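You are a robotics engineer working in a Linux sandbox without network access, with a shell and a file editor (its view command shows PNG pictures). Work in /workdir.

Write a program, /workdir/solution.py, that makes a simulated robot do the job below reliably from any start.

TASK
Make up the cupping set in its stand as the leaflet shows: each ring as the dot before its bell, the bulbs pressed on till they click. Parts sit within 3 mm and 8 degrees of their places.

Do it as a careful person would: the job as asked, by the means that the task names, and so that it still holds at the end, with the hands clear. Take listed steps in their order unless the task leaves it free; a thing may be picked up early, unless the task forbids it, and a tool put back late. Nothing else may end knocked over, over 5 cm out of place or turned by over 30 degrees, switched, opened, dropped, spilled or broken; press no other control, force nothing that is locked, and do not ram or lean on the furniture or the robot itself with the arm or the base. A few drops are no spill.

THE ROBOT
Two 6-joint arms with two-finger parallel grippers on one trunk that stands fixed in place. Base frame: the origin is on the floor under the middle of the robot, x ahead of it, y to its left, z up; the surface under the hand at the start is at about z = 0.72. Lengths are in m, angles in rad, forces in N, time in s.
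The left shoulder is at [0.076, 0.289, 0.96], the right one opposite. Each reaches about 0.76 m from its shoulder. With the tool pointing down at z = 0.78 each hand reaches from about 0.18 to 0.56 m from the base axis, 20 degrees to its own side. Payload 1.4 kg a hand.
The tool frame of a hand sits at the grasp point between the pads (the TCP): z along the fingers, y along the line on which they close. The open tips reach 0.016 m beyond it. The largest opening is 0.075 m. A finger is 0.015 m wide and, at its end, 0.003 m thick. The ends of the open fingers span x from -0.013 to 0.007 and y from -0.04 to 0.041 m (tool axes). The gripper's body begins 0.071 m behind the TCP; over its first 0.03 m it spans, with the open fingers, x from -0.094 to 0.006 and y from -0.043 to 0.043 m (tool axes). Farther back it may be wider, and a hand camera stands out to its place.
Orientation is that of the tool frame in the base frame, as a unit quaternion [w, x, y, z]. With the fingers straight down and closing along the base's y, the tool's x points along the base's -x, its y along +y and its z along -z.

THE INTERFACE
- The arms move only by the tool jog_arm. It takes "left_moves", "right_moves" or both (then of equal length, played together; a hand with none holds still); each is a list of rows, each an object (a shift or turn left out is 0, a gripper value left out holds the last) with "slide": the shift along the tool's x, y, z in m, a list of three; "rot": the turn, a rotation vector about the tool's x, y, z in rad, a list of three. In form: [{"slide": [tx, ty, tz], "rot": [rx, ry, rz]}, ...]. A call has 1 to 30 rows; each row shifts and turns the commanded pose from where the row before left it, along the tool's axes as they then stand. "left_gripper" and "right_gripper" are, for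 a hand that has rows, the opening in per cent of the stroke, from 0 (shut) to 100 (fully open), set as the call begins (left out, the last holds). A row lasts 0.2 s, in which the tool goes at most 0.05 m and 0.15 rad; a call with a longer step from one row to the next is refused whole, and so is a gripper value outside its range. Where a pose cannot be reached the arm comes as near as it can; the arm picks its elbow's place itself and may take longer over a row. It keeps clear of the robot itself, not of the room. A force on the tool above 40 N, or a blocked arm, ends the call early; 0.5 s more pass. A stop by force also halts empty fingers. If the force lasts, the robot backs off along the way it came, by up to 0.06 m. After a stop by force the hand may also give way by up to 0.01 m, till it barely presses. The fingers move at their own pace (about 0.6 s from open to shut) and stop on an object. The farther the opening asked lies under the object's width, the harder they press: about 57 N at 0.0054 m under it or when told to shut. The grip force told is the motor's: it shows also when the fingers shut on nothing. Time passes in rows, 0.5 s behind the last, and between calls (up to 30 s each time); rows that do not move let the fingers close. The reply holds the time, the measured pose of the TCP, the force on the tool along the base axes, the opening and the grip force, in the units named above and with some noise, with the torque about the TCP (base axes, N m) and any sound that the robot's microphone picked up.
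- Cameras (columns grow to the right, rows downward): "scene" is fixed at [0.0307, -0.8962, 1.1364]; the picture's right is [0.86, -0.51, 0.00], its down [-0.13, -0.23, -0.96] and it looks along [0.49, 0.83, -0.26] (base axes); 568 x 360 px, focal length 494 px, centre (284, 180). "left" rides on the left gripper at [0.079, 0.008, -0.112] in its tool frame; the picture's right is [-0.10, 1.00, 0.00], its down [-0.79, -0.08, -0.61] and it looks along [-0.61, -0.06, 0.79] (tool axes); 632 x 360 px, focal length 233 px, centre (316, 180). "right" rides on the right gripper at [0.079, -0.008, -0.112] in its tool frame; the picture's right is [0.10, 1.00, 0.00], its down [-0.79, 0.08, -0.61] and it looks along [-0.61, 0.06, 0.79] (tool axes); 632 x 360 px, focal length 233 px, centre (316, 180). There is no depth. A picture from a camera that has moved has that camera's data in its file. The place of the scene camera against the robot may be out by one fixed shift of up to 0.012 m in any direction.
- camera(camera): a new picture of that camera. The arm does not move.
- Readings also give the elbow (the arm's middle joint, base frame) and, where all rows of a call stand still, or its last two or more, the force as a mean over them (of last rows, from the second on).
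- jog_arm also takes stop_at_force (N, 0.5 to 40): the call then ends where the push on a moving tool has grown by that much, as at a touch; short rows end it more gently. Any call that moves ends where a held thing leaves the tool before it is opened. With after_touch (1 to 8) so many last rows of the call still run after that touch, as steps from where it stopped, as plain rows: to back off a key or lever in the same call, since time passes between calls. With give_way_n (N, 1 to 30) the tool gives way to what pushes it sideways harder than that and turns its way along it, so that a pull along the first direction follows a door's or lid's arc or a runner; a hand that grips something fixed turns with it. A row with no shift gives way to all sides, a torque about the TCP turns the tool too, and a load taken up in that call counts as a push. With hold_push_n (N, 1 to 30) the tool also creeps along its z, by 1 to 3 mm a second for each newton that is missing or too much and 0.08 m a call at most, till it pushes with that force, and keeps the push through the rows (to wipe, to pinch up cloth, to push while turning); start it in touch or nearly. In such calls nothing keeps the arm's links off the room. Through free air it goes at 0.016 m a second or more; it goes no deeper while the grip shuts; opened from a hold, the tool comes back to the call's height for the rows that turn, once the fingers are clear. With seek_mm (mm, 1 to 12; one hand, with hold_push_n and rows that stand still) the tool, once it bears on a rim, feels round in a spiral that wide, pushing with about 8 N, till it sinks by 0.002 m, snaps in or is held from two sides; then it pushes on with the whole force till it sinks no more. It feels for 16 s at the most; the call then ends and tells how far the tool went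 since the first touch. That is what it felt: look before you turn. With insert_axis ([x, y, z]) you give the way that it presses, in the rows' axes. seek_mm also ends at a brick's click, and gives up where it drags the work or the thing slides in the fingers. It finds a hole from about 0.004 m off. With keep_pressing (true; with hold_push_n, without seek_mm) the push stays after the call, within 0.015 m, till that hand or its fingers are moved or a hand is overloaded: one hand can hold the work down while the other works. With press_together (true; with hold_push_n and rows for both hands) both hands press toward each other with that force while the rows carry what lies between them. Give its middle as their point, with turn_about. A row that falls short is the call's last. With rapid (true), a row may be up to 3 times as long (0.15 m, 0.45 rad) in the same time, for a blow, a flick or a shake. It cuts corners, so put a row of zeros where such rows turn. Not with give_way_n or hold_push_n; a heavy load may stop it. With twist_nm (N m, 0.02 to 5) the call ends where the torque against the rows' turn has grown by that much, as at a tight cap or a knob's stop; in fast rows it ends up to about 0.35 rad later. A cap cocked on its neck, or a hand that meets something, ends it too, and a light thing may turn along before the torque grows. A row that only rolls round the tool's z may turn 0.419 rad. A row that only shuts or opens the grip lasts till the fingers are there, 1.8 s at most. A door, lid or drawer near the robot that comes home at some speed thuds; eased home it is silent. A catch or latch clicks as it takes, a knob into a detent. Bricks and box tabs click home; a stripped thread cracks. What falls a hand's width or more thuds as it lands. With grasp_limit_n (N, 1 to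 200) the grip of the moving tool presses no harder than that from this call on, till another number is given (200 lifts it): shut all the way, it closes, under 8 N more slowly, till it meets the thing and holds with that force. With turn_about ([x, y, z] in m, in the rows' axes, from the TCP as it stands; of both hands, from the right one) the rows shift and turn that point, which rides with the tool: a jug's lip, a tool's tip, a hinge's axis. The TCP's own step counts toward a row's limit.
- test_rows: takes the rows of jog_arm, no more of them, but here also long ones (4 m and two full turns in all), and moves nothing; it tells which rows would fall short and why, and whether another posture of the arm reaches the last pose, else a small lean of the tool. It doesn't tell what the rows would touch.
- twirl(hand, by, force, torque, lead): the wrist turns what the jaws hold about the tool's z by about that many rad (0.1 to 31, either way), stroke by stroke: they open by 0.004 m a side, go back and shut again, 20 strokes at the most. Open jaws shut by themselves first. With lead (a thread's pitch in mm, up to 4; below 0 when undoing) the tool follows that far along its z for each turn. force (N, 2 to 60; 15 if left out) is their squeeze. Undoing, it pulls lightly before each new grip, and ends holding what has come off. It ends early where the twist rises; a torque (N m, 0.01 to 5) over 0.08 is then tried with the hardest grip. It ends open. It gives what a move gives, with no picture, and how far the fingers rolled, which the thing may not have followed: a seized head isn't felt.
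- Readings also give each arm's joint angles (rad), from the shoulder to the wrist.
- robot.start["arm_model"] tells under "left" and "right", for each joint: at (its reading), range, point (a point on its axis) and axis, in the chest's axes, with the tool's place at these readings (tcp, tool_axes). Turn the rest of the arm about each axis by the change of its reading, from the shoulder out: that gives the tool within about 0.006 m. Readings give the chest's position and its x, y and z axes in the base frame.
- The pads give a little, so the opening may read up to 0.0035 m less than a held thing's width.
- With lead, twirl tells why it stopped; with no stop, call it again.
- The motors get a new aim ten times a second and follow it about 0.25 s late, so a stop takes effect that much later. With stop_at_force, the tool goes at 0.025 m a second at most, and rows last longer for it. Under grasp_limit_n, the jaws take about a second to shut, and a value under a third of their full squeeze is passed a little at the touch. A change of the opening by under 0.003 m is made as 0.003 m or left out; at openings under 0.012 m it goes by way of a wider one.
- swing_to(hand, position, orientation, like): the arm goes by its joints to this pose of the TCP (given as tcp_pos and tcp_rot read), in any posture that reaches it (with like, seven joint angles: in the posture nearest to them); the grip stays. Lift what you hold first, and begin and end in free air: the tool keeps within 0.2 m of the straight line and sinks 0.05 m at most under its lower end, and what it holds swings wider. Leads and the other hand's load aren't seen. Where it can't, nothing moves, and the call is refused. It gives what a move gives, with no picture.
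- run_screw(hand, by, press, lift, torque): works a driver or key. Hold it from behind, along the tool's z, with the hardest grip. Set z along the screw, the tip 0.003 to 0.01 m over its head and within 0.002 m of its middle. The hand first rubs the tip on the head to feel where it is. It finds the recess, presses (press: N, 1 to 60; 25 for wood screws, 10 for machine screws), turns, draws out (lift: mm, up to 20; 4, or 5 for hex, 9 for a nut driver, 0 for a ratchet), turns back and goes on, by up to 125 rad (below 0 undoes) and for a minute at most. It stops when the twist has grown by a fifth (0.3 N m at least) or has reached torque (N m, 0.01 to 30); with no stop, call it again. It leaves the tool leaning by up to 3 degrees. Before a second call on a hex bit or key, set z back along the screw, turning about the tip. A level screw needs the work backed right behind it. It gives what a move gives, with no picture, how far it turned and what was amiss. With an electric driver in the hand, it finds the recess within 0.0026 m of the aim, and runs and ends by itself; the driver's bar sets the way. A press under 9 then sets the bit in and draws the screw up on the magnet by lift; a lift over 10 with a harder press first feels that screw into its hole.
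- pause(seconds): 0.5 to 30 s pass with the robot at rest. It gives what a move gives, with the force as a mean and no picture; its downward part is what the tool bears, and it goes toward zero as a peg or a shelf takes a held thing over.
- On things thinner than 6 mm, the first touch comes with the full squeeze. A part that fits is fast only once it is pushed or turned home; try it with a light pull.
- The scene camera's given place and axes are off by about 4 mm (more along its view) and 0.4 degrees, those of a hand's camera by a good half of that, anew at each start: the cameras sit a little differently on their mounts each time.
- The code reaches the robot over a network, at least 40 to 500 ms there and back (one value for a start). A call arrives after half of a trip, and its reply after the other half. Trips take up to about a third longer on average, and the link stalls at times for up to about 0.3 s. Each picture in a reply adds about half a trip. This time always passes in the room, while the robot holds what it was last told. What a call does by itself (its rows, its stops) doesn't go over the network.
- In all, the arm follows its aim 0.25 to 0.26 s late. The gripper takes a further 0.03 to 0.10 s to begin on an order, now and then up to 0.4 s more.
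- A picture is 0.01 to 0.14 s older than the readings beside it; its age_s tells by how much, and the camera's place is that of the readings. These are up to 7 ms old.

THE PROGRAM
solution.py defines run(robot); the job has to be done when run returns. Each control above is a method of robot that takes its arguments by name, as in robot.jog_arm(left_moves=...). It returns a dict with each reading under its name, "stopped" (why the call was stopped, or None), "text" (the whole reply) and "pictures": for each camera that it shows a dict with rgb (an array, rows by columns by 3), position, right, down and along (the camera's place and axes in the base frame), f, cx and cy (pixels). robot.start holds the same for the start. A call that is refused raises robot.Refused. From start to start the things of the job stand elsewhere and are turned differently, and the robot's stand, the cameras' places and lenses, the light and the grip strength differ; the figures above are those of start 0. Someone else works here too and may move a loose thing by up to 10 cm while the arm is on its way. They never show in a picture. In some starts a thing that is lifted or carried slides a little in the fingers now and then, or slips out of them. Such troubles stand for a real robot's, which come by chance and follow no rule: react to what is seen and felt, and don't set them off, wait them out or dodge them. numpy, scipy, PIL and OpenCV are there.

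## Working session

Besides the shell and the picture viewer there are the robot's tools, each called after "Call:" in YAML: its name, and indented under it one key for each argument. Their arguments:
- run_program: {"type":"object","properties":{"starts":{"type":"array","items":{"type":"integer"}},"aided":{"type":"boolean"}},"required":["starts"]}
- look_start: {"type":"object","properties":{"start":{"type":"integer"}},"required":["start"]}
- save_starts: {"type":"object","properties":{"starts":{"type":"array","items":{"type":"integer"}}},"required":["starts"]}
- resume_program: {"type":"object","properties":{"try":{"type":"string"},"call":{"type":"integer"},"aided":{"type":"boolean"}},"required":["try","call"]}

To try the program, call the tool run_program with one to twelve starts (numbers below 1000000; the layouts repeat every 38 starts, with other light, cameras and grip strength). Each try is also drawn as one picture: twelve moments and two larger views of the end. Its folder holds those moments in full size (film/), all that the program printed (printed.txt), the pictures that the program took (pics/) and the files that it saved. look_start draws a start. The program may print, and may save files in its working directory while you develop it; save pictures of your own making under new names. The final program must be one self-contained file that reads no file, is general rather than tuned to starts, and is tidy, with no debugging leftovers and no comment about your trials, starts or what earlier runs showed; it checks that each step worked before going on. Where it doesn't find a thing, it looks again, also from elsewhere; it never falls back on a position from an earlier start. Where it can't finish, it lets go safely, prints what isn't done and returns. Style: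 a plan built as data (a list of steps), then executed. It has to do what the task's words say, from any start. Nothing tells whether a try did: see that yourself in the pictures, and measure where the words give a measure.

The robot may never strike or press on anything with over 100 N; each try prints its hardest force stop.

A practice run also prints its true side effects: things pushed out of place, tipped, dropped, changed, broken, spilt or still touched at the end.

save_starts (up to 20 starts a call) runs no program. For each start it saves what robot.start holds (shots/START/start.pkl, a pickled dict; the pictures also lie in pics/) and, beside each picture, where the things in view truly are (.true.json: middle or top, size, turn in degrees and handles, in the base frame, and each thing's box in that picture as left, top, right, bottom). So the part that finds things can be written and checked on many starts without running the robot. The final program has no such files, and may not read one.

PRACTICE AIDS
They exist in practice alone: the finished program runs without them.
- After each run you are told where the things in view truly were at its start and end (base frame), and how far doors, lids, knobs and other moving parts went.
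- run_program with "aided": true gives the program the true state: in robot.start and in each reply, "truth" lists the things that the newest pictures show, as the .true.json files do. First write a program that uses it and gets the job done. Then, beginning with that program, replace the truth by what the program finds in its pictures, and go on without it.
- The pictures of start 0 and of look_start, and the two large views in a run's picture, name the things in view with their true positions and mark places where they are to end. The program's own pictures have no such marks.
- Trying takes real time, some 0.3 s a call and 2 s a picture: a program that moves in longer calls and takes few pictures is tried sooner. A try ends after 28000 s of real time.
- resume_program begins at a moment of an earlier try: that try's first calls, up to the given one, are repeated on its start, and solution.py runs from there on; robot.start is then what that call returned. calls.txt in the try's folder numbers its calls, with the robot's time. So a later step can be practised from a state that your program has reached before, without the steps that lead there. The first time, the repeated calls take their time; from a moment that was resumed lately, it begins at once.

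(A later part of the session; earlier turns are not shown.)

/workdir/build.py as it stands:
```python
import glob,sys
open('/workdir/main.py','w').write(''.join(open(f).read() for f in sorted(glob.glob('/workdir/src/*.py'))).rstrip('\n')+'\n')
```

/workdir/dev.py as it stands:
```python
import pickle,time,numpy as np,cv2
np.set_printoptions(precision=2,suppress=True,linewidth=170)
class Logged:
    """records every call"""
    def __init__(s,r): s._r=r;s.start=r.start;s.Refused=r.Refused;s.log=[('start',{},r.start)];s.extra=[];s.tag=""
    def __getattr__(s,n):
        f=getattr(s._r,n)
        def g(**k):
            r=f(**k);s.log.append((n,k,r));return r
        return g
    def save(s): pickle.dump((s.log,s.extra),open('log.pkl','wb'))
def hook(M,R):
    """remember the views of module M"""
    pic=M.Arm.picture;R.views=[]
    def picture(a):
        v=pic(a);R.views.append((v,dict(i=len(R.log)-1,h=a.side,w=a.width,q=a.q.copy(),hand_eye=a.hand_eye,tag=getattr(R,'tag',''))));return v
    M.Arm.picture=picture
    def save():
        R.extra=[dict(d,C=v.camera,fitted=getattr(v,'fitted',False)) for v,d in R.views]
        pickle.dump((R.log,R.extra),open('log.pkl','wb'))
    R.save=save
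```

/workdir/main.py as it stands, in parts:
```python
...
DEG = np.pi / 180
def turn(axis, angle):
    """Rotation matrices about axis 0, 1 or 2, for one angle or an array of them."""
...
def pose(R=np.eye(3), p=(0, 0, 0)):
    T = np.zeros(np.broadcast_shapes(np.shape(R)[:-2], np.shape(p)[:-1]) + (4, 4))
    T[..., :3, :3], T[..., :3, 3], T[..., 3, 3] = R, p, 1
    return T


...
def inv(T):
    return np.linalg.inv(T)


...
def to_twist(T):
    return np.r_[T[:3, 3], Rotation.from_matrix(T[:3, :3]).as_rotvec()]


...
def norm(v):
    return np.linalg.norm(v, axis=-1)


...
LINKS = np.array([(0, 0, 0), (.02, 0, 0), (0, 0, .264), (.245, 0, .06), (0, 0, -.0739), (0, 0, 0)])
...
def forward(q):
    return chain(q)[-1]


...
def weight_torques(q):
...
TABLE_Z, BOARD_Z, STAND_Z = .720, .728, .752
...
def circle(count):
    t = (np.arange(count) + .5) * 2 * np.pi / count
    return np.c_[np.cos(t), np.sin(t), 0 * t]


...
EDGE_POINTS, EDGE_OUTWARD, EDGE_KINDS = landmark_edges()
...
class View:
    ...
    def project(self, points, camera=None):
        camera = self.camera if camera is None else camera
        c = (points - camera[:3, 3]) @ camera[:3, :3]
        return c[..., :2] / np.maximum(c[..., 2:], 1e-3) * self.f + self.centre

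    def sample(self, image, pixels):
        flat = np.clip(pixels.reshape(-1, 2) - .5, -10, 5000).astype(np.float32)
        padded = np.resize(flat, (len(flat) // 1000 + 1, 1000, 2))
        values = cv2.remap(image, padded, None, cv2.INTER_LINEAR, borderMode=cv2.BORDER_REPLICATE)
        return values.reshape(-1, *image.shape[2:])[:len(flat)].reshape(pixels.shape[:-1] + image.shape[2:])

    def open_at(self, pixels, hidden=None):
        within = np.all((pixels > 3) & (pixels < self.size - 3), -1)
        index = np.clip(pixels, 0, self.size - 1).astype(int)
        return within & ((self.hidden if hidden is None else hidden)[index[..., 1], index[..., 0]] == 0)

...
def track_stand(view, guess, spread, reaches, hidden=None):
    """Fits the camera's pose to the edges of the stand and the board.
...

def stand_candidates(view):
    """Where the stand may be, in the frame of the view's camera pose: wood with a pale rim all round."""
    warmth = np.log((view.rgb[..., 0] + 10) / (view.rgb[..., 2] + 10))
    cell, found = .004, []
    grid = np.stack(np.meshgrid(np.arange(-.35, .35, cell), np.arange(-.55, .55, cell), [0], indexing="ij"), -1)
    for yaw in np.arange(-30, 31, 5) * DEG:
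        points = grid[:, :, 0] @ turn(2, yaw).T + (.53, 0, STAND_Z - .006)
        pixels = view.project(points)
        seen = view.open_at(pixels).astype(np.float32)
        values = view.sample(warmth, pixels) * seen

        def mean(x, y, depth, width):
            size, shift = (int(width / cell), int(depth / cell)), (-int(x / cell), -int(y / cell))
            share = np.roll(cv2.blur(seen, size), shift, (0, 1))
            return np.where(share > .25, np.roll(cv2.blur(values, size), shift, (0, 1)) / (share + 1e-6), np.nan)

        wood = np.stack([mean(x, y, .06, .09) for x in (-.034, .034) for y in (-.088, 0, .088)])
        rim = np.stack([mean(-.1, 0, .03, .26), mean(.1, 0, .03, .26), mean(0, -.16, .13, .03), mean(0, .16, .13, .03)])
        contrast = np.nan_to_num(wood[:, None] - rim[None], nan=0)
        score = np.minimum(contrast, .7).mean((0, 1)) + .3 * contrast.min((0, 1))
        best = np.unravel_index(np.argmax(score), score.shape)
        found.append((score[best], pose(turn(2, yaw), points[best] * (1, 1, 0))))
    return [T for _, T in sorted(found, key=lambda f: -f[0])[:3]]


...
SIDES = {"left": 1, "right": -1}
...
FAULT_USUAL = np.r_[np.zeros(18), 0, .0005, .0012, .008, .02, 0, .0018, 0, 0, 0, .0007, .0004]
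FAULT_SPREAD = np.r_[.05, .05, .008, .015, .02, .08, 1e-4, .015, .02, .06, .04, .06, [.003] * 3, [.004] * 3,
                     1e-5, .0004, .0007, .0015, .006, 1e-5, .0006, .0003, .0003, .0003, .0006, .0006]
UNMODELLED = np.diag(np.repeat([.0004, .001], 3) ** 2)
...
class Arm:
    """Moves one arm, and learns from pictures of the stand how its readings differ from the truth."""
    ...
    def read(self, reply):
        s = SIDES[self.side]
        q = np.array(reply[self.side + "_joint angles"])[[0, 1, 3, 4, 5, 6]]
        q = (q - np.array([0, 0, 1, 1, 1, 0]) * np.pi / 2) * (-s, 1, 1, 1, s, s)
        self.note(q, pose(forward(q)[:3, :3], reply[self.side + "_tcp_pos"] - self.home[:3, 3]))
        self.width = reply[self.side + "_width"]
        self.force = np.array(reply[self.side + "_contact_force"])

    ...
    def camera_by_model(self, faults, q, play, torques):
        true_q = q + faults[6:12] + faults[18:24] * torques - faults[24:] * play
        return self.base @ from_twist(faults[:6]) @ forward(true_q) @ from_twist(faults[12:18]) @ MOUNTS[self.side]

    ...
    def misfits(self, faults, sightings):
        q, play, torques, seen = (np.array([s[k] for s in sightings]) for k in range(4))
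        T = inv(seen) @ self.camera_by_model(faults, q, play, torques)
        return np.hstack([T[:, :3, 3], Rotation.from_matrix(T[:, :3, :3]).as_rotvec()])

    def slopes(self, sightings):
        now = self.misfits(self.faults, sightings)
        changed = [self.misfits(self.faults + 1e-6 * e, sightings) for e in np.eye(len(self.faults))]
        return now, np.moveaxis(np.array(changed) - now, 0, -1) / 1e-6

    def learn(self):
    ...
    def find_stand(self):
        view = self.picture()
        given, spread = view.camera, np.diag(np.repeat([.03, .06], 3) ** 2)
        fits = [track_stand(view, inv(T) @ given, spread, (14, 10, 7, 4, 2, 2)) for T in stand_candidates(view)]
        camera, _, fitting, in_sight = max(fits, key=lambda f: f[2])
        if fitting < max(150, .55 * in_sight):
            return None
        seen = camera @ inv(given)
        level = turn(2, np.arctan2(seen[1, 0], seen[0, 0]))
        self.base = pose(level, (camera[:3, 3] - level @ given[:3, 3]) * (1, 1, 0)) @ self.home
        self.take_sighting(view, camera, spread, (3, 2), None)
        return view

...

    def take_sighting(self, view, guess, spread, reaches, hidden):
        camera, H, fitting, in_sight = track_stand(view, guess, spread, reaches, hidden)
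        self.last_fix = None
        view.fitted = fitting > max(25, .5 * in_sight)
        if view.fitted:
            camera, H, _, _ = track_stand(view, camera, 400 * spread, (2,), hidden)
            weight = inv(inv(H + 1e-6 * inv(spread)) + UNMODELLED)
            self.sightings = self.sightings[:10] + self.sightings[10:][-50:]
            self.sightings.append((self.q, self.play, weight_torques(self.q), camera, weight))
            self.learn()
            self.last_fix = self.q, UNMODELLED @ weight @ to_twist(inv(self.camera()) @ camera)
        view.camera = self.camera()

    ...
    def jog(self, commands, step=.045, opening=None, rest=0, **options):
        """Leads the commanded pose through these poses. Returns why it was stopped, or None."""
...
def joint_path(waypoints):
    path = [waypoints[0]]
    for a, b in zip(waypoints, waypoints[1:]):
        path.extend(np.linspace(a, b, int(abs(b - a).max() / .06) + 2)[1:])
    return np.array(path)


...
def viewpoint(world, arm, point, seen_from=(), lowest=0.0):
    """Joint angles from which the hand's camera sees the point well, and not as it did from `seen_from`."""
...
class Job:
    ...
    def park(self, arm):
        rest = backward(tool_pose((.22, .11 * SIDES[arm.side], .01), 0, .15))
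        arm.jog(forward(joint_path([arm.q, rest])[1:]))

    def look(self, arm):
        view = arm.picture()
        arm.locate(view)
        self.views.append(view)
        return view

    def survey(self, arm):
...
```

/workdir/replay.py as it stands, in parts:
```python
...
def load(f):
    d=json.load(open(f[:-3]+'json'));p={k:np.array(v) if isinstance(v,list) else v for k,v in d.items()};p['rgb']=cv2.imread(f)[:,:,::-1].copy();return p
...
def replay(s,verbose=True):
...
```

View /workdir/tmp/a.png

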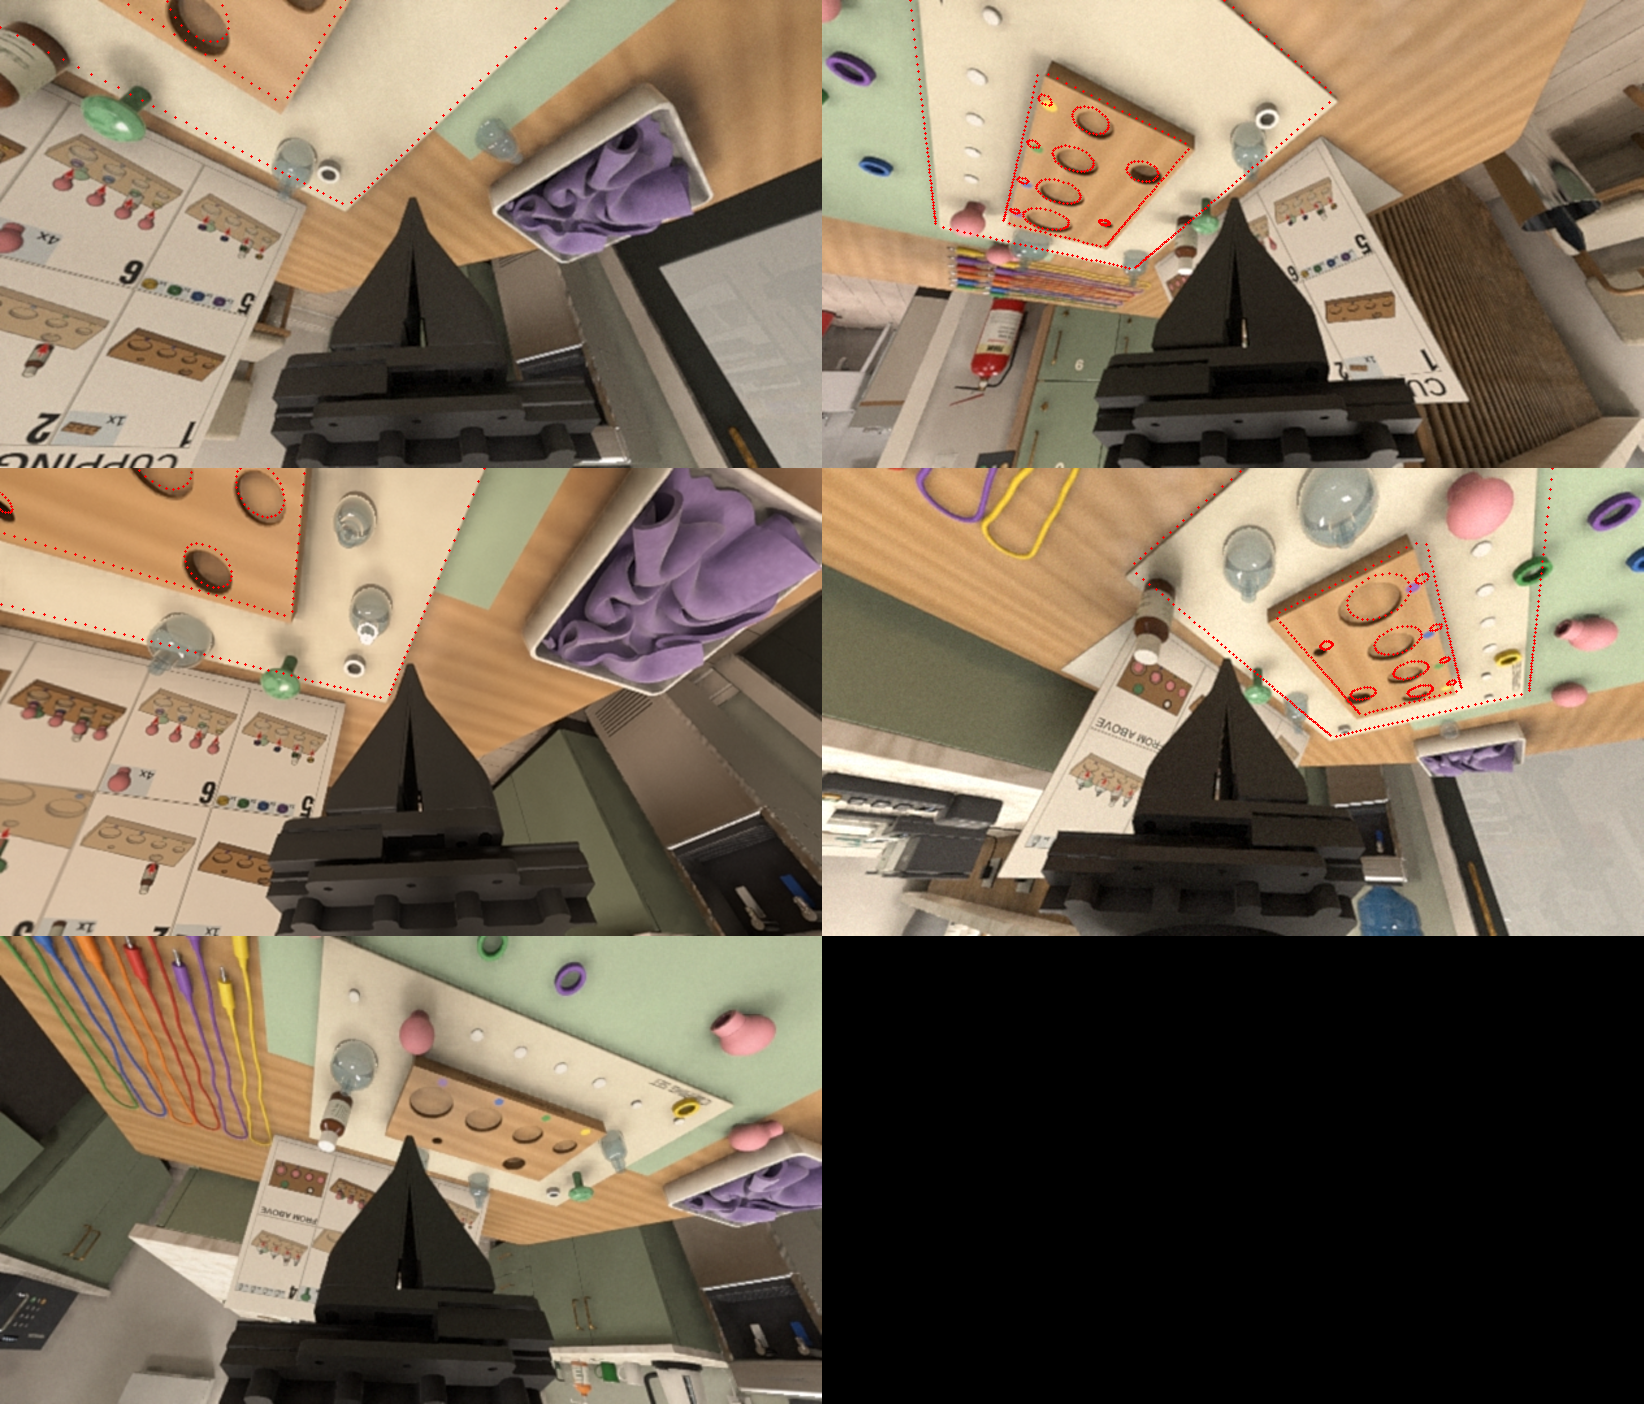

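```bash
cd /workdir; cat > t14.py <<'E'
from replay import *
import main
np.set_printoptions(precision=1)
def locate(self, view, hidden=None):
    state = (self.q, self.play, weight_torques(self.q))
    guess = self.camera_by_model(self.faults, *state)
    J = self.slopes([state + (guess,)])[1][0]
    spread = J @ self.doubt @ J.T + UNMODELLED
    blur = 3 * view.f * (np.sqrt(np.trace(spread[:3, :3])) / .25 + np.sqrt(np.trace(spread[3:, 3:]))) / 2
    c,H,fi,ins=track_stand(view,guess,9*spread,(14,10,7,5,3,2))
    d=to_twist(inv(guess)@c);S=spread+inv(H+1e-6*inv(spread))
    print('   blur %.1f'%blur,fi,ins,'nees %.0f'%(d@inv(S)@d),'px %.1f'%np.median(norm(view.project(EDGE_POINTS,c)-view.project(EDGE_POINTS,guess))),d*1000,np.sqrt(np.diag(spread))*1000)
    self.take_sighting(view, c, spread, (2,), hidden)
Arm.locate=locate
ts=main.track_stand
for s in (13,24): replay(s)
def tr(*a,**k):
    r=ts(*a,**k)
    if len(a[3])==6 and a[3][-2]==2: print('cand',a[1][:3,3]*1000,r[0][:3,3]*1000,r[2:])
    return r
main.track_stand=tr
replay(2)
E
python3 t14.py
```

```text
   blur 19.1 206 297 nees 7 px 9.9 [ -9.6  -2.1  -0.9   3.9  -5.5 -10.6] [ 5.9  5.6  4.4 14.   7.1  8. ]
   blur 5.7 160 191 nees 21 px 3.0 [3.1 2.8 0.4 0.8 3.  1.2] [0.8 1.5 1.7 3.3 4.3 4.3]
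   blur 4.5 88 96 nees 4 px 0.8 [-1.6 -1.3 -2.1 -1.   0.9  0.6] [1.2 1.2 0.8 2.7 3.6 2.8]
   blur 5.2 97 117 nees 37 px 32.8 [ 6.3 -4.3 -6.   6.5 -4.  -3.2] [1.7 1.3 1.2 3.7 2.3 2.5]
   blur 3.3 289 402 nees 11 px 2.2 [-1.1 -0.9 -1.5  3.2 -0.6  1.8] [0.7 0.8 0.7 2.3 2.  2.6]
   blur 2.9 227 276 nees 9 px 3.5 [ 0.9  0.4  2.  -3.4 -0.7  1.1] [0.6 0.8 0.8 1.9 1.6 1.7]
13 left ['10.0', '3.7', '2.1', '9.1', '1.9', '2.2'] [ 0.6 -0.1  0. ]
   blur 16.8 233 324 nees 1 px 1.6 [-0.2 -2.4 -2.8 -5.5 -2.6 -4.4] [ 3.2  5.3  4.1 15.   7.3  7.4]
   blur 4.9 154 168 nees 1 px 0.3 [-0.3  0.5  0.7  0.4 -0.   1.9] [1.  1.2 1.2 2.2 4.6 3.8]
   blur 5.4 152 160 nees 1 px 1.0 [ 0.4 -0.1 -0.2 -1.8  2.2  3.3] [1.3 1.1 1.2 3.3 4.3 4.1]
   blur 4.9 121 135 nees 5 px 6.3 [-1.3 -2.3 -2.9 -2.6  0.7  1. ] [1.5 1.3 1.3 3.2 2.1 2. ]
   blur 3.1 317 409 nees 0 px 0.1 [ 0.2 -0.4  0.  -0.2 -0.4  0.4] [0.6 0.9 0.8 2.1 1.7 2.1]
   blur 2.3 221 273 nees 6 px 0.6 [ 0.3 -1.1  0.6 -2.8 -0.9  1. ] [0.6 0.6 0.5 1.7 1.4 1.3]
13 right ['3.4', '0.8', '0.4', '3.6', '0.4', '0.9'] [ 0.6 -0.1  0. ]
   blur 17.0 214 318 nees 5 px 2.5 [ -1.5  -8.   -5.4 -25.7   1.9  -3.5] [ 3.   6.2  3.9 15.1  5.6  4.9]
   blur 5.0 157 165 nees 2 px 1.8 [ 1.5  0.6 -0.1  1.1  3.6 -0.5] [1.3 1.3 1.1 2.4 4.  3.4]
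   blur 6.7 197 220 nees 2 px 1.1 [ 0.   0.2  0.3  1.8 -4.9 -5.9] [1.5 1.2 1.8 4.2 4.7 6. ]
   blur 4.6 157 185 nees 8 px 5.6 [ 0.9 -3.6 -3.6 -2.5  2.7 -0.3] [1.3 1.3 1.4 2.8 2.  1.8]
   blur 3.3 114 135 nees 4 px 5.5 [ 0.5 -0.4 -2.  -0.7 -1.9 -0.4] [0.8 0.9 0.8 2.5 1.7 2.2]
   blur 2.6 243 324 nees 2 px 0.6 [ 0.3 -0.5 -0.1 -0.3 -2.2  0.1] [0.7 0.6 0.7 1.7 1.6 1.5]
24 left ['9.9', '1.4', '0.9', '4.7', '1.7', '0.5'] [0.5 0.1 0. ]
   blur 17.9 360 421 nees 10 px 4.5 [ -4.1  -9.1 -15.7 -29.2  17.8  12.7] [ 2.1  4.9  6.9 11.2  7.   9.1]
   blur 8.1 164 202 nees 2 px 1.6 [ 0.6 -2.2 -0.9  1.1  0.9  1.2] [2.1 2.  2.5 4.7 5.  3.5]
   blur 4.3 77 84 nees 1 px 0.4 [ 0.4 -0.9 -0.5  0.1 -0.8  1.5] [1.  1.4 1.  2.9 2.5 2. ]
   blur 4.8 106 139 nees 2 px 2.5 [-1.3 -0.6 -1.5 -2.7  1.4  1.7] [1.4 1.3 1.3 3.  2.2 2.4]
   blur 4.3 310 401 nees 64 px 7.0 [ 5.7 -5.1 -3.5  7.5  0.2  5.9] [0.9 1.2 1.3 3.1 1.9 2.5]
   blur 2.4 251 292 nees 13 px 2.3 [ 0.3 -0.3  1.4 -4.4 -0.6  1.3] [0.6 0.7 0.5 1.7 1.4 1.4]
24 right ['18.6', '2.1', '0.8', '1.8', '7.3', '1.4'] [0.6 0.1 0. ]
cand [-311.9   67.1 1043.2] [-298.8   93.3 1048.4] (369, 409)
cand [-312.3   38.9 1043.2] [-298.8   93.1 1048.4] (369, 413)
cand [-297.3   90.6 1043.2] [-298.8   93.7 1048.3] (367, 413)
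   blur 19.0 199 289 nees 3 px 2.7 [ 3.5  3.4 -0.7 12.4 -0.  -5.8] [ 4.   6.   4.8 15.8  8.9  7.4]
   blur 5.1 157 162 nees 2 px 1.4 [0.9 0.8 0.4 0.7 3.7 0.9] [1.  1.3 1.2 2.  4.7 4.2]
   blur 5.2 158 162 nees 5 px 2.4 [-1.4 -1.1 -0.4  0.8 -7.1 -4.8] [1.3 1.2 1.1 3.  4.2 4.1]
   blur 4.3 100 116 nees 5 px 5.3 [ 0.6 -1.8 -1.4 -3.7 -2.6 -1.1] [1.5 0.9 0.9 3.3 2.  2. ]
   blur 3.0 286 404 nees 2 px 0.9 [ 0.1 -0.7 -0.2  0.6 -1.   1. ] [0.6 0.8 0.9 1.9 1.6 2. ]
   blur 2.5 202 244 nees 4 px 1.0 [-1.2 -0.9  0.1 -1.8  0.8  0.7] [0.6 0.6 0.6 1.7 1.5 1.5]
2 left ['4.8', '1.0', '2.2', '1.9', '0.7', '1.2'] [0.6 0.1 0. ]
cand [-298.7 -326.5 1041.5] [-261.3 -301.1 1049. ] (126, 419)
cand [-321.1 -301.2 1041.5] [-262.6 -298.6 1047.2] (127, 418)
cand [-148.  -424.8 1041.5] [-164.1 -420.9 1042.5] (33, 431)
2 right not found
2 right [] None
```

```bash
cd /workdir; cat > t15.py <<'E'
from replay import *
import main
ts=main.track_stand;out=[]
def tr(*a,**k):
    r=ts(*a,**k)
    if len(a[3])==6 and a[3][-2]==2:
        o=cv2.resize(a[0].rgb[:230,:500,::-1].astype(np.uint8),None,fx=1.6,fy=1.6,interpolation=cv2.INTER_CUBIC)
        for C,c in((a[1],(255,0,0)),(r[0],(0,0,255))):
            for p in a[0].project(EDGE_POINTS,C)*1.6: cv2.circle(o,(int(p[0]),int(p[1])),1,c,-1)
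        out.append(o)
    return r
main.track_stand=tr
replay(2)
cv2.imwrite('tmp/a.png',np.hstack(out[3:5]))
E
rm -f tmp/a.png; python3 t15.py
```

```text
2 left ['4.9', '1.0', '2.1', '1.8', '0.6', '1.1'] [0.575 0.052 0.   ]
2 right not found
2 right [] None
```

View /workdir/tmp/a.png

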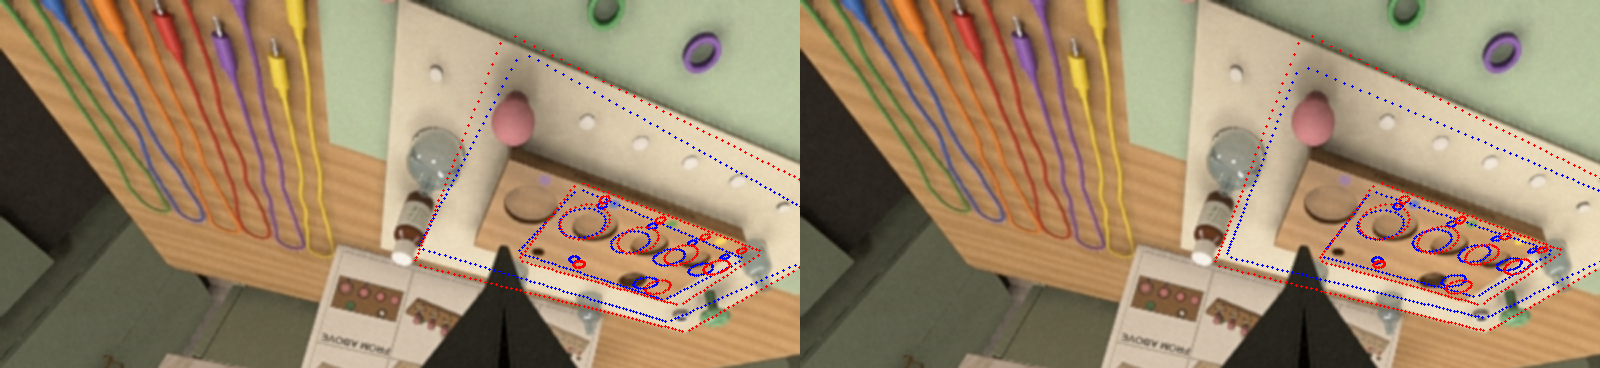

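```bash
cd /workdir; python3 - <<'E'
s=open('src/b_pic.py').read()
a=s.index('def stand_candidates')
s=s[:a]+'''def wood_scores(view, camera, points, cell):
    """For a level grid of points, how much each looks like the stand's middle: wood with a pale rim all round."""
    pixels = view.project(points, camera)
    seen = view.open_at(pixels).astype(np.float32)
    rgb = view.sample(view.rgb, pixels) + 10
    warmth = np.log(rgb[..., 0] / rgb[..., 2]) * seen

    def mean(x, y, depth, width):
        size, shift = (int(width / cell), int(depth / cell)), (-round(x / cell), -round(y / cell))
        share = np.roll(cv2.blur(seen, size), shift, (0, 1))
        return np.where(share > .25, np.roll(cv2.blur(warmth, size), shift, (0, 1)) / (share + 1e-6), np.nan)

    wood = np.stack([mean(x, y, .06, .09) for x in (-.034, .034) for y in (-.088, 0, .088)])
    rim = np.stack([mean(-.1, 0, .03, .26), mean(.1, 0, .03, .26), mean(0, -.16, .13, .03), mean(0, .16, .13, .03)])
    contrast = np.nan_to_num(wood[:, None] - rim[None], nan=0)
    return np.minimum(contrast, .7).mean((0, 1)) + .3 * contrast.min((0, 1))


def stand_candidates(view, centre, yaws, nods):
    """Likely poses of the camera against the stand, the best first. The stand is looked for around `centre`."""
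    cell, found = .006, []
    grid = np.stack(np.meshgrid(np.arange(-.3, .3, cell), np.arange(-.5, .5, cell), [0], indexing="ij"), -1)[:, :, 0]
    for yaw, nod in itertools.product(yaws, nods):
        camera = view.camera @ pose(turn(0, nod))
        points = grid @ turn(2, yaw).T + (*centre, STAND_Z - .006)
        scores = wood_scores(view, camera, points, cell)
        best = np.unravel_index(np.argmax(scores), scores.shape)
        found.append((scores[best], inv(pose(turn(2, yaw), points[best] * (1, 1, 0))) @ camera))
    return [camera for _, camera in sorted(found, key=lambda f: -f[0])[:8]]


'''
open('src/b_pic.py','w').write(s)
s=open('src/e_arm.py').read()
s=s.replace('''fits = [track_stand(view, inv(T) @ given, spread, (14, 10, 7, 4, 2, 2)) for T in stand_candidates(view)]''','''guesses = stand_candidates(view, (.53, 0), np.arange(-20, 21, 5) * DEG, np.arange(-.1, .11, .05))
        fits = [track_stand(view, guess, spread, (14, 10, 7, 4, 2, 2)) for guess in guesses]''')
open('src/e_arm.py','w').write(s)
E
python3 build.py; cat > t14.py <<'E'
from replay import *
import main
D={}
def locate(self, view, hidden=None):
    state = (self.q, self.play, weight_torques(self.q))
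    guess = self.camera_by_model(self.faults, *state)
    J = self.slopes([state + (guess,)])[1][0]
    spread = J @ self.doubt @ J.T + UNMODELLED
    c,H,fi,ins=track_stand(view,guess,16*spread,(14,10,7,5,3,2))
    self.take_sighting(view, c, 16*spread, (2,), hidden)
Arm.locate=locate
ts=main.track_stand
def tr(*a,**k):
    r=ts(*a,**k)
    if len(a[3])==6 and a[3][-2]==2: print('%d'%(100*r[2]/r[3]),end=' ')
    return r
main.track_stand=tr
for s in [2,4,7,9,13,16,18,20,22,24,26,31]:
    t=time.time();V,A=replay(s,False);print(s,[len(a.sightings) for a in A],'%.1f'%(time.time()-t))
    for a in A: D[s,a.side]=a
    pickle.dump((V,[(a.base,a.faults,a.hand_eye) for a in A]),open(f'tmp/survey_{s}.pkl','wb'))
for a in D.values(): a.robot=None
pickle.dump(D,open('tmp/arms.pkl','wb'))
E
python3 t14.py
```

```text
90 88 90 89 90 90 87 30 89 22 89 89 86 84 89 89 2 [7, 1] 1.2
86 87 86 86 86 87 87 86 90 90 91 90 91 90 91 92 4 [7, 7] 1.6
88 88 87 88 89 88 88 88 85 85 85 84 84 86 86 85 7 [7, 7] 1.5
87 86 87 87 87 87 87 86 85 85 83 85 83 82 83 83 9 [7, 7] 1.5
89 88 87 88 89 89 86 89 91 91 90 91 90 91 89 90 13 [7, 7] 1.5
90 90 92 91 90 91 91 89 92 91 91 92 90 91 91 92 16 [7, 7] 1.6
88 86 83 87 87 82 87 87 91 92 92 91 91 91 92 91 18 [7, 7] 1.6
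87 85 87 87 86 86 87 86 88 83 85 83 83 85 86 82 20 [7, 7] 1.6
87 87 88 87 88 87 87 86 91 90 91 90 91 91 91 91 22 [7, 7] 1.6
92 90 90 90 91 90 90 90 90 87 90 88 88 88 87 90 24 [7, 7] 1.6
87 87 87 85 86 87 86 88 86 84 86 87 85 86 86 86 26 [7, 7] 1.6
85 86 86 85 84 84 86 86 84 88 87 83 87 83 83 88 31 [7, 7] 1.6
```

```bash
cd /workdir; cat > t16.py <<'E'
from replay import *
import main,sys
from scipy.optimize import minimize
D=pickle.load(open(sys.argv[1] if len(sys.argv)>1 else 'tmp/arms.pkl','rb'))
L0=main.LINKS.copy();data=[]
for k,a in D.items():
    S=a.sightings
    if len(S)<5: continue
    r,J=a.slopes(S);q=np.array([s[0] for s in S]);Jq=J[:,:,6:12]
    ex=[Jq*(q-q.mean(0))[:,None,:]]
    JL=[]
    for i in range(1,6):
        for j in range(3):
            main.LINKS[i,j]+=1e-6;JL.append((a.misfits(a.faults,S)-r)/1e-6);main.LINKS[:]=L0
    J=np.concatenate([J]+ex+[np.moveaxis(JL,0,-1)],-1)
    y=-(r-J[:,:,:30]@a.faults).ravel();J=J.reshape(-1,J.shape[-1])
    from scipy.linalg import block_diag
    data.append((k,y,J,block_diag(*[inv(s[4])-UNMODELLED for s in S])))
groups=[[0,1],[2],[3,4],[5],[7],[8],[9],[10],[11],[12,13,14],[15,16,17],[19],[20],[21],[22],[24],[25],[26],[27],[28],[29],[30,31,32,33,34,35],list(range(36,51))]
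names='bxy bz brxy brz o1 o2 o3 o4 o5 mp mr s1 s2 s3 s4 p0 p1 p2 p3 p4 p5 scale link up ur'.split()
sp0=np.r_[FAULT_SPREAD,[.002]*6,[.0005]*15];mu0=np.r_[FAULT_USUAL,np.zeros(21)]
mi=[19,20,21,22,24,25,26,27,28,29]
def nll(x,each=False):
    sp=sp0.copy();mu=mu0.copy()
    for g,v in zip(groups,x): sp[g]=np.exp(v)
    u=np.exp(x[len(groups):len(groups)+2]);mu[mi]=x[-10:]/1000;t=[]
    for k,y,J,N in data:
        C=J*sp**2@J.T+N+np.diag(np.tile(np.repeat(u,3)**2,len(y)//6));e=y-J@mu
        L=np.linalg.cholesky(C);z=np.linalg.solve(L,e);t.append((z@z/2+np.log(np.diag(L)).sum(),z@z/len(z)))
    return np.array(t) if each else sum(a for a,b in t)
x0=np.r_[[np.log(sp0[g[0]]) for g in groups],np.log([.0004,.001]),mu0[mi]*1000]
print(nll(x0),nll(x0,1)[:,1].round(1));r=minimize(nll,x0,method='L-BFGS-B',options=dict(maxiter=60));print(r.fun,nll(r.x,1)[:,1].round(1))
print({n:round(np.exp(v)*1000,2).item() for n,v in zip(names,r.x)},r.x[-10:])
E
OMP_NUM_THREADS=1 python3 t16.py
```

```text
-5154.584219221837 [0.5 0.4 0.4 0.6 0.5 0.6 0.4 1.9 0.3 0.5 0.5 0.6 0.4 0.6 1.3 0.5 0.6 0.6 2.1 0.4 0.6 0.6 0.6]
-5276.707933597891 [0.7 0.7 0.6 1.  0.8 0.9 0.5 2.6 0.4 0.6 0.8 0.8 0.6 0.8 1.6 0.7 0.8 0.8 2.4 0.5 0.9 0.9 0.7]
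{'bxy': 12.91, 'bz': 0.1, 'brxy': 11.45, 'brz': 44.84, 'o1': 12.06, 'o2': 8.73, 'o3': 37.09, 'o4': 26.86, 'o5': 46.54, 'mp': 2.19, 'mr': 2.9, 's1': 0.01, 's2': 0.0, 's3': 0.0, 's4': 0.32, 'p0': 0.33, 'p1': 0.0, 'p2': 0.6, 'p3': 0.56, 'p4': 0.59, 'p5': 0.0, 'scale': 0.57, 'link': 0.89, 'up': 0.47, 'ur': 0.61} [ 0.484 -1.029  8.125 27.552  1.946  0.172  0.467  0.485 -0.24   0.368]
```

```bash
cd /workdir; cat > t17.py <<'E'
from replay import *
D=pickle.load(open('tmp/arms.pkl','rb'))
np.set_printoptions(precision=1)
for k in [(13,'left'),(20,'left'),(24,'right')]:
    a=D[k];S=list(a.sightings);print(k,a.faults[:18]*1000)
    for i in range(7):
        a.sightings=S[:i]+S[i+1:];a.learn();a.learn();m=a.misfits(a.faults,S);W=np.array([s[4] for s in S]);n=np.einsum('ni,nij,nj->n',m,W,m)
        print(i,(S[i][0]*57.3).round(),S[i][1],m[i]*1000,'rest %.0f'%(n.sum()-n[i]))
E
python3 t17.py; cat runs/008_start24/calls.txt | cut -c1-150 | tail -14
```

```text
(13, 'left') [ 11.2   0.3 -16.6  -3.7 -17.9 -19.6  -0.   19.5 -86.2 143.9  11.7  16.3   2.6  -1.    6.8   3.5  -3.8   0. ]
0 [-33.  12.   4. -37.   8.  21.] [-1.  1. -1. -1.  1.  1.] [ 0.3 -1.3 -1.1 -0.6  0.4 -1.1] rest 47
1 [-32.  59. -57. -16. -12. -48.] [ 1.   1.  -0.9  1.  -1.  -1. ] [ 3.1  0.3 -1.   5.1 -2.8  0.6] rest 31
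2 [-44.  37. -17. -22.  -1.   1.] [-1. -1.  1. -1.  1.  1.] [-2.2 -0.1 -0.7 -0.7 -2.4 -0.3] rest 35
3 [-19.  23.   5. -30.  -0. -26.] [ 1. -1.  1. -1.  1. -1.] [  4.4  -0.2   3.   -1.4 -15.9  -6.5] rest 40
4 [-19.  56. -51. -15.  13.  65.] [-1.  1. -1.  1.  1.  1.] [-2.6  1.4  3.9 -7.7  3.5  2.9] rest 45
5 [-11.  57. -57. -24. -14. -35.] [ 1.   1.  -0.9 -1.  -1.  -1. ] [ 1.4  0.8  1.8 -4.5 -0.1 -1.8] rest 41
6 [-34.  49. -35. -47.  10.  18.] [-1.  -1.   0.9 -0.9  1.   1. ] [-0.8 -0.3 -2.   3.9  0.7 -1.2] rest 52
(20, 'left') [-10.  -27.7   0.6  -2.1  -6.6  69.4   0.    1.  -13.8  36.   -4.6 -72.2   1.2   1.3   5.    0.6  -1.6   0.2]
0 [-33.  12.   4. -38.   8.  20.] [-1.  1. -1. -1.  1.  1.] [-0.1 -0.8 -0.5 -1.7  2.6  0.7] rest 16
1 [-21.  41. -23. -30. -12. -48.] [ 1.  1. -1.  1. -1. -1.] [ 1.3  0.9  0.9  1.1 -1.7 -4.5] rest 13
2 [-32.  23.   5. -28.   0.   1.] [-1. -1.  1.  1.  1.  1.] [-0.9  1.2 -0.8  2.9 -1.9 -0.4] rest 13
3 [  2.  12.  20. -38.  -3. -30.] [ 1. -1.  1. -1. -1. -1.] [ 0.7 -0.   0.9 -0.6 -0.2  0.3] rest 17
4 [ -4.  62. -63.  -7.   4.  32.] [-1.   0.9 -0.8  0.9  1.   1. ] [-0.6  3.   2.6 -1.8 -2.8 -2.3] rest 8
5 [  6.  52. -40. -29. -27. -54.] [ 1.  -1.   0.9 -0.9 -1.  -1. ] [-0.3 -1.2  0.2 -0.8  1.7  2.2] rest 14
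6 [-20.  53. -46. -31.  -0.   2.] [-1.  1. -1. -1.  1.  1.] [ 0.6  0.  -0.9  2.1 -2.   0.7] rest 13
(24, 'right') [ 27.8 -26.7  -9.3   4.2  -7.2 107.2   0.    3.8 -44.7  96.  -60.4 -96.9   0.1   4.1  -0.6  -9.2  -2.3   0.1]
0 [ 33.  12.   3. -37.  -8. -20.] [ 1. -1.  1. -1. -1. -1.] [ 0.2 -1.7 -0.8 -1.1 -0.8  0.1] rest 71
1 [ 57.  41. -22. -38. -26. -58.] [ 1.  1. -1. -1. -1. -1.] [ 2.   0.1  1.7 -6.5 -0.3  2.9] rest 41
2 [ 47.  41. -23. -20.   3.  -1.] [-1. -1. -1.  1.  1.  1.] [ 2.7 -0.6 -1.2  2.9 -2.7  0.6] rest 59
3 [ 22.  26.   2. -29.   3.  27.] [-1. -1.  1. -1. -1.  1.] [-3.9  3.   1.1  7.4 12.3  3.1] rest 66
4 [ 21.  54. -45. -21.  -9. -48.] [-1.  1. -1.  1. -1. -1.] [ 0.4 -0.7  2.7  2.  -4.9 -5.3] rest 48
5 [ 13.  59. -58. -24.  15.  36.] [-1.  1. -1. -1.  1.  1.] [-5.7  4.2  3.3 -6.8  1.3 -3.4] rest 16
6 [ 36.  56. -45. -42.  -9. -16.] [ 1. -1.  1. -1. -1. -1.] [-0.4  0.4 -1.4  4.9  0.9 -1.1] rest 58
19 49.4 s camera
20 53.2 s jog_arm
21 53.3 s camera
22 57.8 s jog_arm
23 57.9 s camera
24 60.8 s jog_arm
25 60.9 s camera
26 66.4 s jog_arm
27 66.5 s camera
28 72.6 s jog_arm
29 72.7 s camera
30 77.0 s jog_arm
31 77.1 s camera
32 81.7 s jog_arm
```

```bash
cd /workdir; cat > t17.py <<'E'
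exec(open('t16.py').read().split('groups=')[0])
np.set_printoptions(precision=1)
names='bx by bz brx bry brz o0 o1 o2 o3 o4 o5 mx my mz mrx mry mrz s0 s1 s2 s3 s4 s5 p0 p1 p2 p3 p4 p5 c0 c1 c2 c3 c4 c5'.split()+['L%d%s'%(i,j) for i in range(1,6) for j in 'xyz']
sp0=np.r_[FAULT_SPREAD,[.0005]*6,[.0003]*15];mu0=np.r_[FAULT_USUAL,np.zeros(21)]
for k,y,J,N in data:
    def f(sp):
        C=J*sp**2@J.T+N+np.diag(np.tile(np.repeat([.0004,.0007],3)**2,len(y)//6));e=y-J@mu0
        z=np.linalg.solve(C,e);return e@z,sp**2*(J.T@z)+mu0
    b=f(sp0)[0]
    if b<30: continue
    res=[]
    for i in range(len(sp0)):
        sp=sp0.copy();sp[i]=.1;c,x=f(sp);res.append((round(c),names[i],round(x[i]*1000,1).item()))
    print(k,round(b),sorted(res)[:6])
E
OMP_NUM_THREADS=1 python3 t17.py
```

```text
(7, 'left') 33 [(25, 'c0', -5.3), (29, 'L5z', -6.5), (29, 'mz', 6.5), (30, 'c4', 9.9), (30, 'p4', -1.5), (30, 's4', -4.6)]
(9, 'left') 33 [(30, 'c0', -2.4), (30, 's3', 2.3), (31, 'c4', 8.3), (31, 'c5', 1.5), (31, 'p3', -0.8), (31, 'p4', -0.6)]
(13, 'left') 96 [(76, 'o2', -97.6), (79, 'L1y', 7.2), (79, 'L2y', 7.2), (79, 'L3y', 7.2), (79, 'L4y', 7.2), (80, 'L2x', 14.1)]
(18, 'left') 30 [(26, 'L1y', 3.1), (26, 'L2y', 3.1), (26, 'L3y', 3.1), (26, 'L4y', 3.1), (27, 'c0', -4.3), (27, 'mry', 8.0)]
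(20, 'right') 65 [(61, 'c4', -10.8), (61, 's4', 50.2), (62, 'mrx', 7.2), (62, 's3', 2.5), (63, 'L2z', 1.4), (63, 'L5y', 1.6)]
(24, 'right') 105 [(91, 'L4x', -4.2), (91, 'L5x', -4.2), (91, 'p3', 2.7), (92, 'L5y', -4.3), (93, 'p2', 2.0), (96, 'L3x', -3.5)]
(31, 'left') 32 [(29, 'L5y', -2.1), (30, 'c0', -3.0), (30, 's2', -1.3), (31, 'L3x', -1.5), (31, 'L3z', -4.3), (31, 'L4x', 1.1)]
```

```bash
cd /workdir; python3 - <<'E'
s=open('src/e_arm.py').read()
a=s.index('        blur = 3 * view.f');b=s.index('    def take_sighting')
s=s[:a]+'''        for spread in (spread, 25 * spread):
            blur = 1.5 * view.f * (np.sqrt(np.trace(spread[:3, :3])) / .25 + np.sqrt(np.trace(spread[3:, 3:])))
            self.take_sighting(view, guess, spread, [r for r in (14, 10, 7, 5) if r < blur] + [3, 2], hidden)
            if view.fitted:
                break

'''+s[b:]
open('src/e_arm.py','w').write(s)
E
python3 build.py
cat > solution.py <<'E'
import sys; sys.path.insert(0,'/workdir')
import main
from main import *
from dev import *
def run(robot):
    R=Logged(robot);hook(main,R)
    try: go(R)
    finally: R.save()
def go(R):
    J=Job(R)
    for a in J.arms: J.park(a)
    for a in J.arms: J.survey(a)
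    a=J.arms[0 if R.start['left_tcp_pos'][1]==LP else 1];s=SIDES[a.side];rng=np.random.default_rng(0)
    for k in range(26):
        q=viewpoint(J.world,a,np.array([rng.uniform(-.1,.1),s*rng.uniform(-.05,.17),BOARD_Z]),[v.camera[:3,3] for v in J.views[-3:]],.87)
        if q is None: continue
        a.jog(forward(joint_path([a.q,q])[1:]),rest=2);J.look(a)
    for a in J.arms: a.robot=None
    pickle.dump({(0,a.side):a for a in J.arms},open('arms.pkl','wb'))
LP=pickle.load(open('/workdir/shots/13/start.pkl','rb'))['left_tcp_pos'][1]
E
```

```text
(no output)
```

Call:
run_program:
  starts: [13,24]
  aided: true

```text
start 13: the program ran to its end; ended at 237 s after 91 calls; force stops 0; side effects: none; picture: runs/009_start13/film.png
truly, at the start (base frame, m): tiny cupping bell middle [0.533, 0.254, 0.734], turned -179.0 degrees; size ring middle [0.365, 0.088, 0.725], turned -35.0 degrees; small cupping bell middle [0.675, 0.107, 0.759], turned -107.0 degrees; size ring middle [0.326, -0.086, 0.725], turned -135.0 degrees; medium cupping bell middle [0.691, -0.234, 0.759], turned 118.0 degrees; size ring middle [0.358, -0.181, 0.725], turned -48.0 degrees; large cupping bell middle [0.528, -0.26, 0.759], turned -90.0 degrees; size ring middle [0.363, -0.034, 0.725], turned -73.0 degrees; glide oil bottle middle [0.708, -0.078, 0.771], turned -87.0 degrees; jade mushroom middle [0.703, -0.018, 0.753], turned -78.0 degrees; suction bulb middle [0.349, 0.035, 0.736], turned 176.0 degrees; suction bulb middle [0.344, 0.229, 0.736], turned 118.0 degrees; suction bulb middle [0.452, -0.205, 0.751], turned -90.0 degrees; suction bulb middle [0.496, -0.341, 0.736], turned -70.0 degrees; purple face towel middle [0.5, 0.376, 0.743], its own corners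 [[0.428, 0.454, 0.728], [0.422, 0.297, 0.739], [0.564, 0.305, 0.753], [0.516, 0.432, 0.763]], 29% lying open; white towel dish middle [0.5, 0.375, 0.74], turned -90.0 degrees
truly, at the end (base frame, m): tiny cupping bell middle [0.533, 0.254, 0.734], turned -179.0 degrees; size ring middle [0.365, 0.088, 0.725], turned -35.0 degrees; small cupping bell middle [0.675, 0.107, 0.759], turned -107.0 degrees; size ring middle [0.326, -0.086, 0.725], turned -135.0 degrees; medium cupping bell middle [0.691, -0.234, 0.759], turned 118.0 degrees; size ring middle [0.358, -0.181, 0.725], turned -48.0 degrees; large cupping bell middle [0.528, -0.26, 0.759], turned -90.0 degrees; size ring middle [0.363, -0.034, 0.725], turned -73.0 degrees; glide oil bottle middle [0.708, -0.078, 0.771], turned -87.0 degrees; jade mushroom middle [0.703, -0.018, 0.753], turned -78.0 degrees; suction bulb middle [0.349, 0.035, 0.736], turned 176.0 degrees; suction bulb middle [0.344, 0.229, 0.736], turned 118.0 degrees; suction bulb middle [0.452, -0.205, 0.751], turned -90.0 degrees; suction bulb middle [0.496, -0.341, 0.736], turned -70.0 degrees; cupping stand middle [0.56, -0.06, 0.74], turned -90.0 degrees; parts board middle [0.565, -0.06, 0.73], turned -90.0 degrees
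left True
right True

start 24: the program ran to its end; ended at 205 s after 87 calls; force stops 0; side effects: none; picture: runs/009_start24/film.png
truly, at the start (base frame, m): tiny cupping bell middle [0.515, 0.405, 0.734], turned -16.0 degrees; size ring middle [0.43, 0.199, 0.733], turned -132.0 degrees; small cupping bell middle [0.693, 0.142, 0.759], turned 59.0 degrees; size ring middle [0.412, 0.058, 0.733], turned 87.0 degrees; medium cupping bell middle [0.605, -0.11, 0.759], turned -90.0 degrees; size ring middle [0.329, 0.109, 0.725], turned -8.0 degrees; large cupping bell middle [0.528, -0.11, 0.759], turned -90.0 degrees; size ring middle [0.362, 0.036, 0.725], turned -179.0 degrees; glide oil bottle middle [0.703, -0.128, 0.771], turned 16.0 degrees; jade mushroom middle [0.7, 0.044, 0.753], turned 76.0 degrees; suction bulb middle [0.363, 0.19, 0.736], turned 18.0 degrees; suction bulb middle [0.361, 0.351, 0.736], turned 112.0 degrees; suction bulb middle [0.452, -0.055, 0.751], turned -90.0 degrees; suction bulb middle [0.455, -0.204, 0.736], turned -114.0 degrees; green toner plug middle [0.442, -0.447, 0.726], turned 90.0 degrees; blue toner plug middle [0.442, -0.404, 0.726], turned 90.0 degrees
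truly, at the end (base frame, m): tiny cupping bell middle [0.515, 0.405, 0.734], turned -16.0 degrees; size ring middle [0.43, 0.199, 0.733], turned -132.0 degrees; small cupping bell middle [0.693, 0.142, 0.759], turned 59.0 degrees; size ring middle [0.412, 0.058, 0.733], turned 87.0 degrees; medium cupping bell middle [0.605, -0.11, 0.759], turned -90.0 degrees; size ring middle [0.329, 0.109, 0.725], turned -8.0 degrees; large cupping bell middle [0.528, -0.11, 0.759], turned -90.0 degrees; size ring middle [0.362, 0.036, 0.725], turned -179.0 degrees; glide oil bottle middle [0.703, -0.128, 0.771], turned 16.0 degrees; jade mushroom middle [0.7, 0.044, 0.753], turned 76.0 degrees; suction bulb middle [0.363, 0.19, 0.736], turned 18.0 degrees; suction bulb middle [0.361, 0.351, 0.736], turned 112.0 degrees; suction bulb middle [0.452, -0.055, 0.751], turned -90.0 degrees; suction bulb middle [0.455, -0.204, 0.736], turned -114.0 degrees; cupping stand middle [0.56, 0.09, 0.74], turned -90.0 degrees; parts board middle [0.565, 0.09, 0.73], turned -90.0 degrees
left True
right True
```

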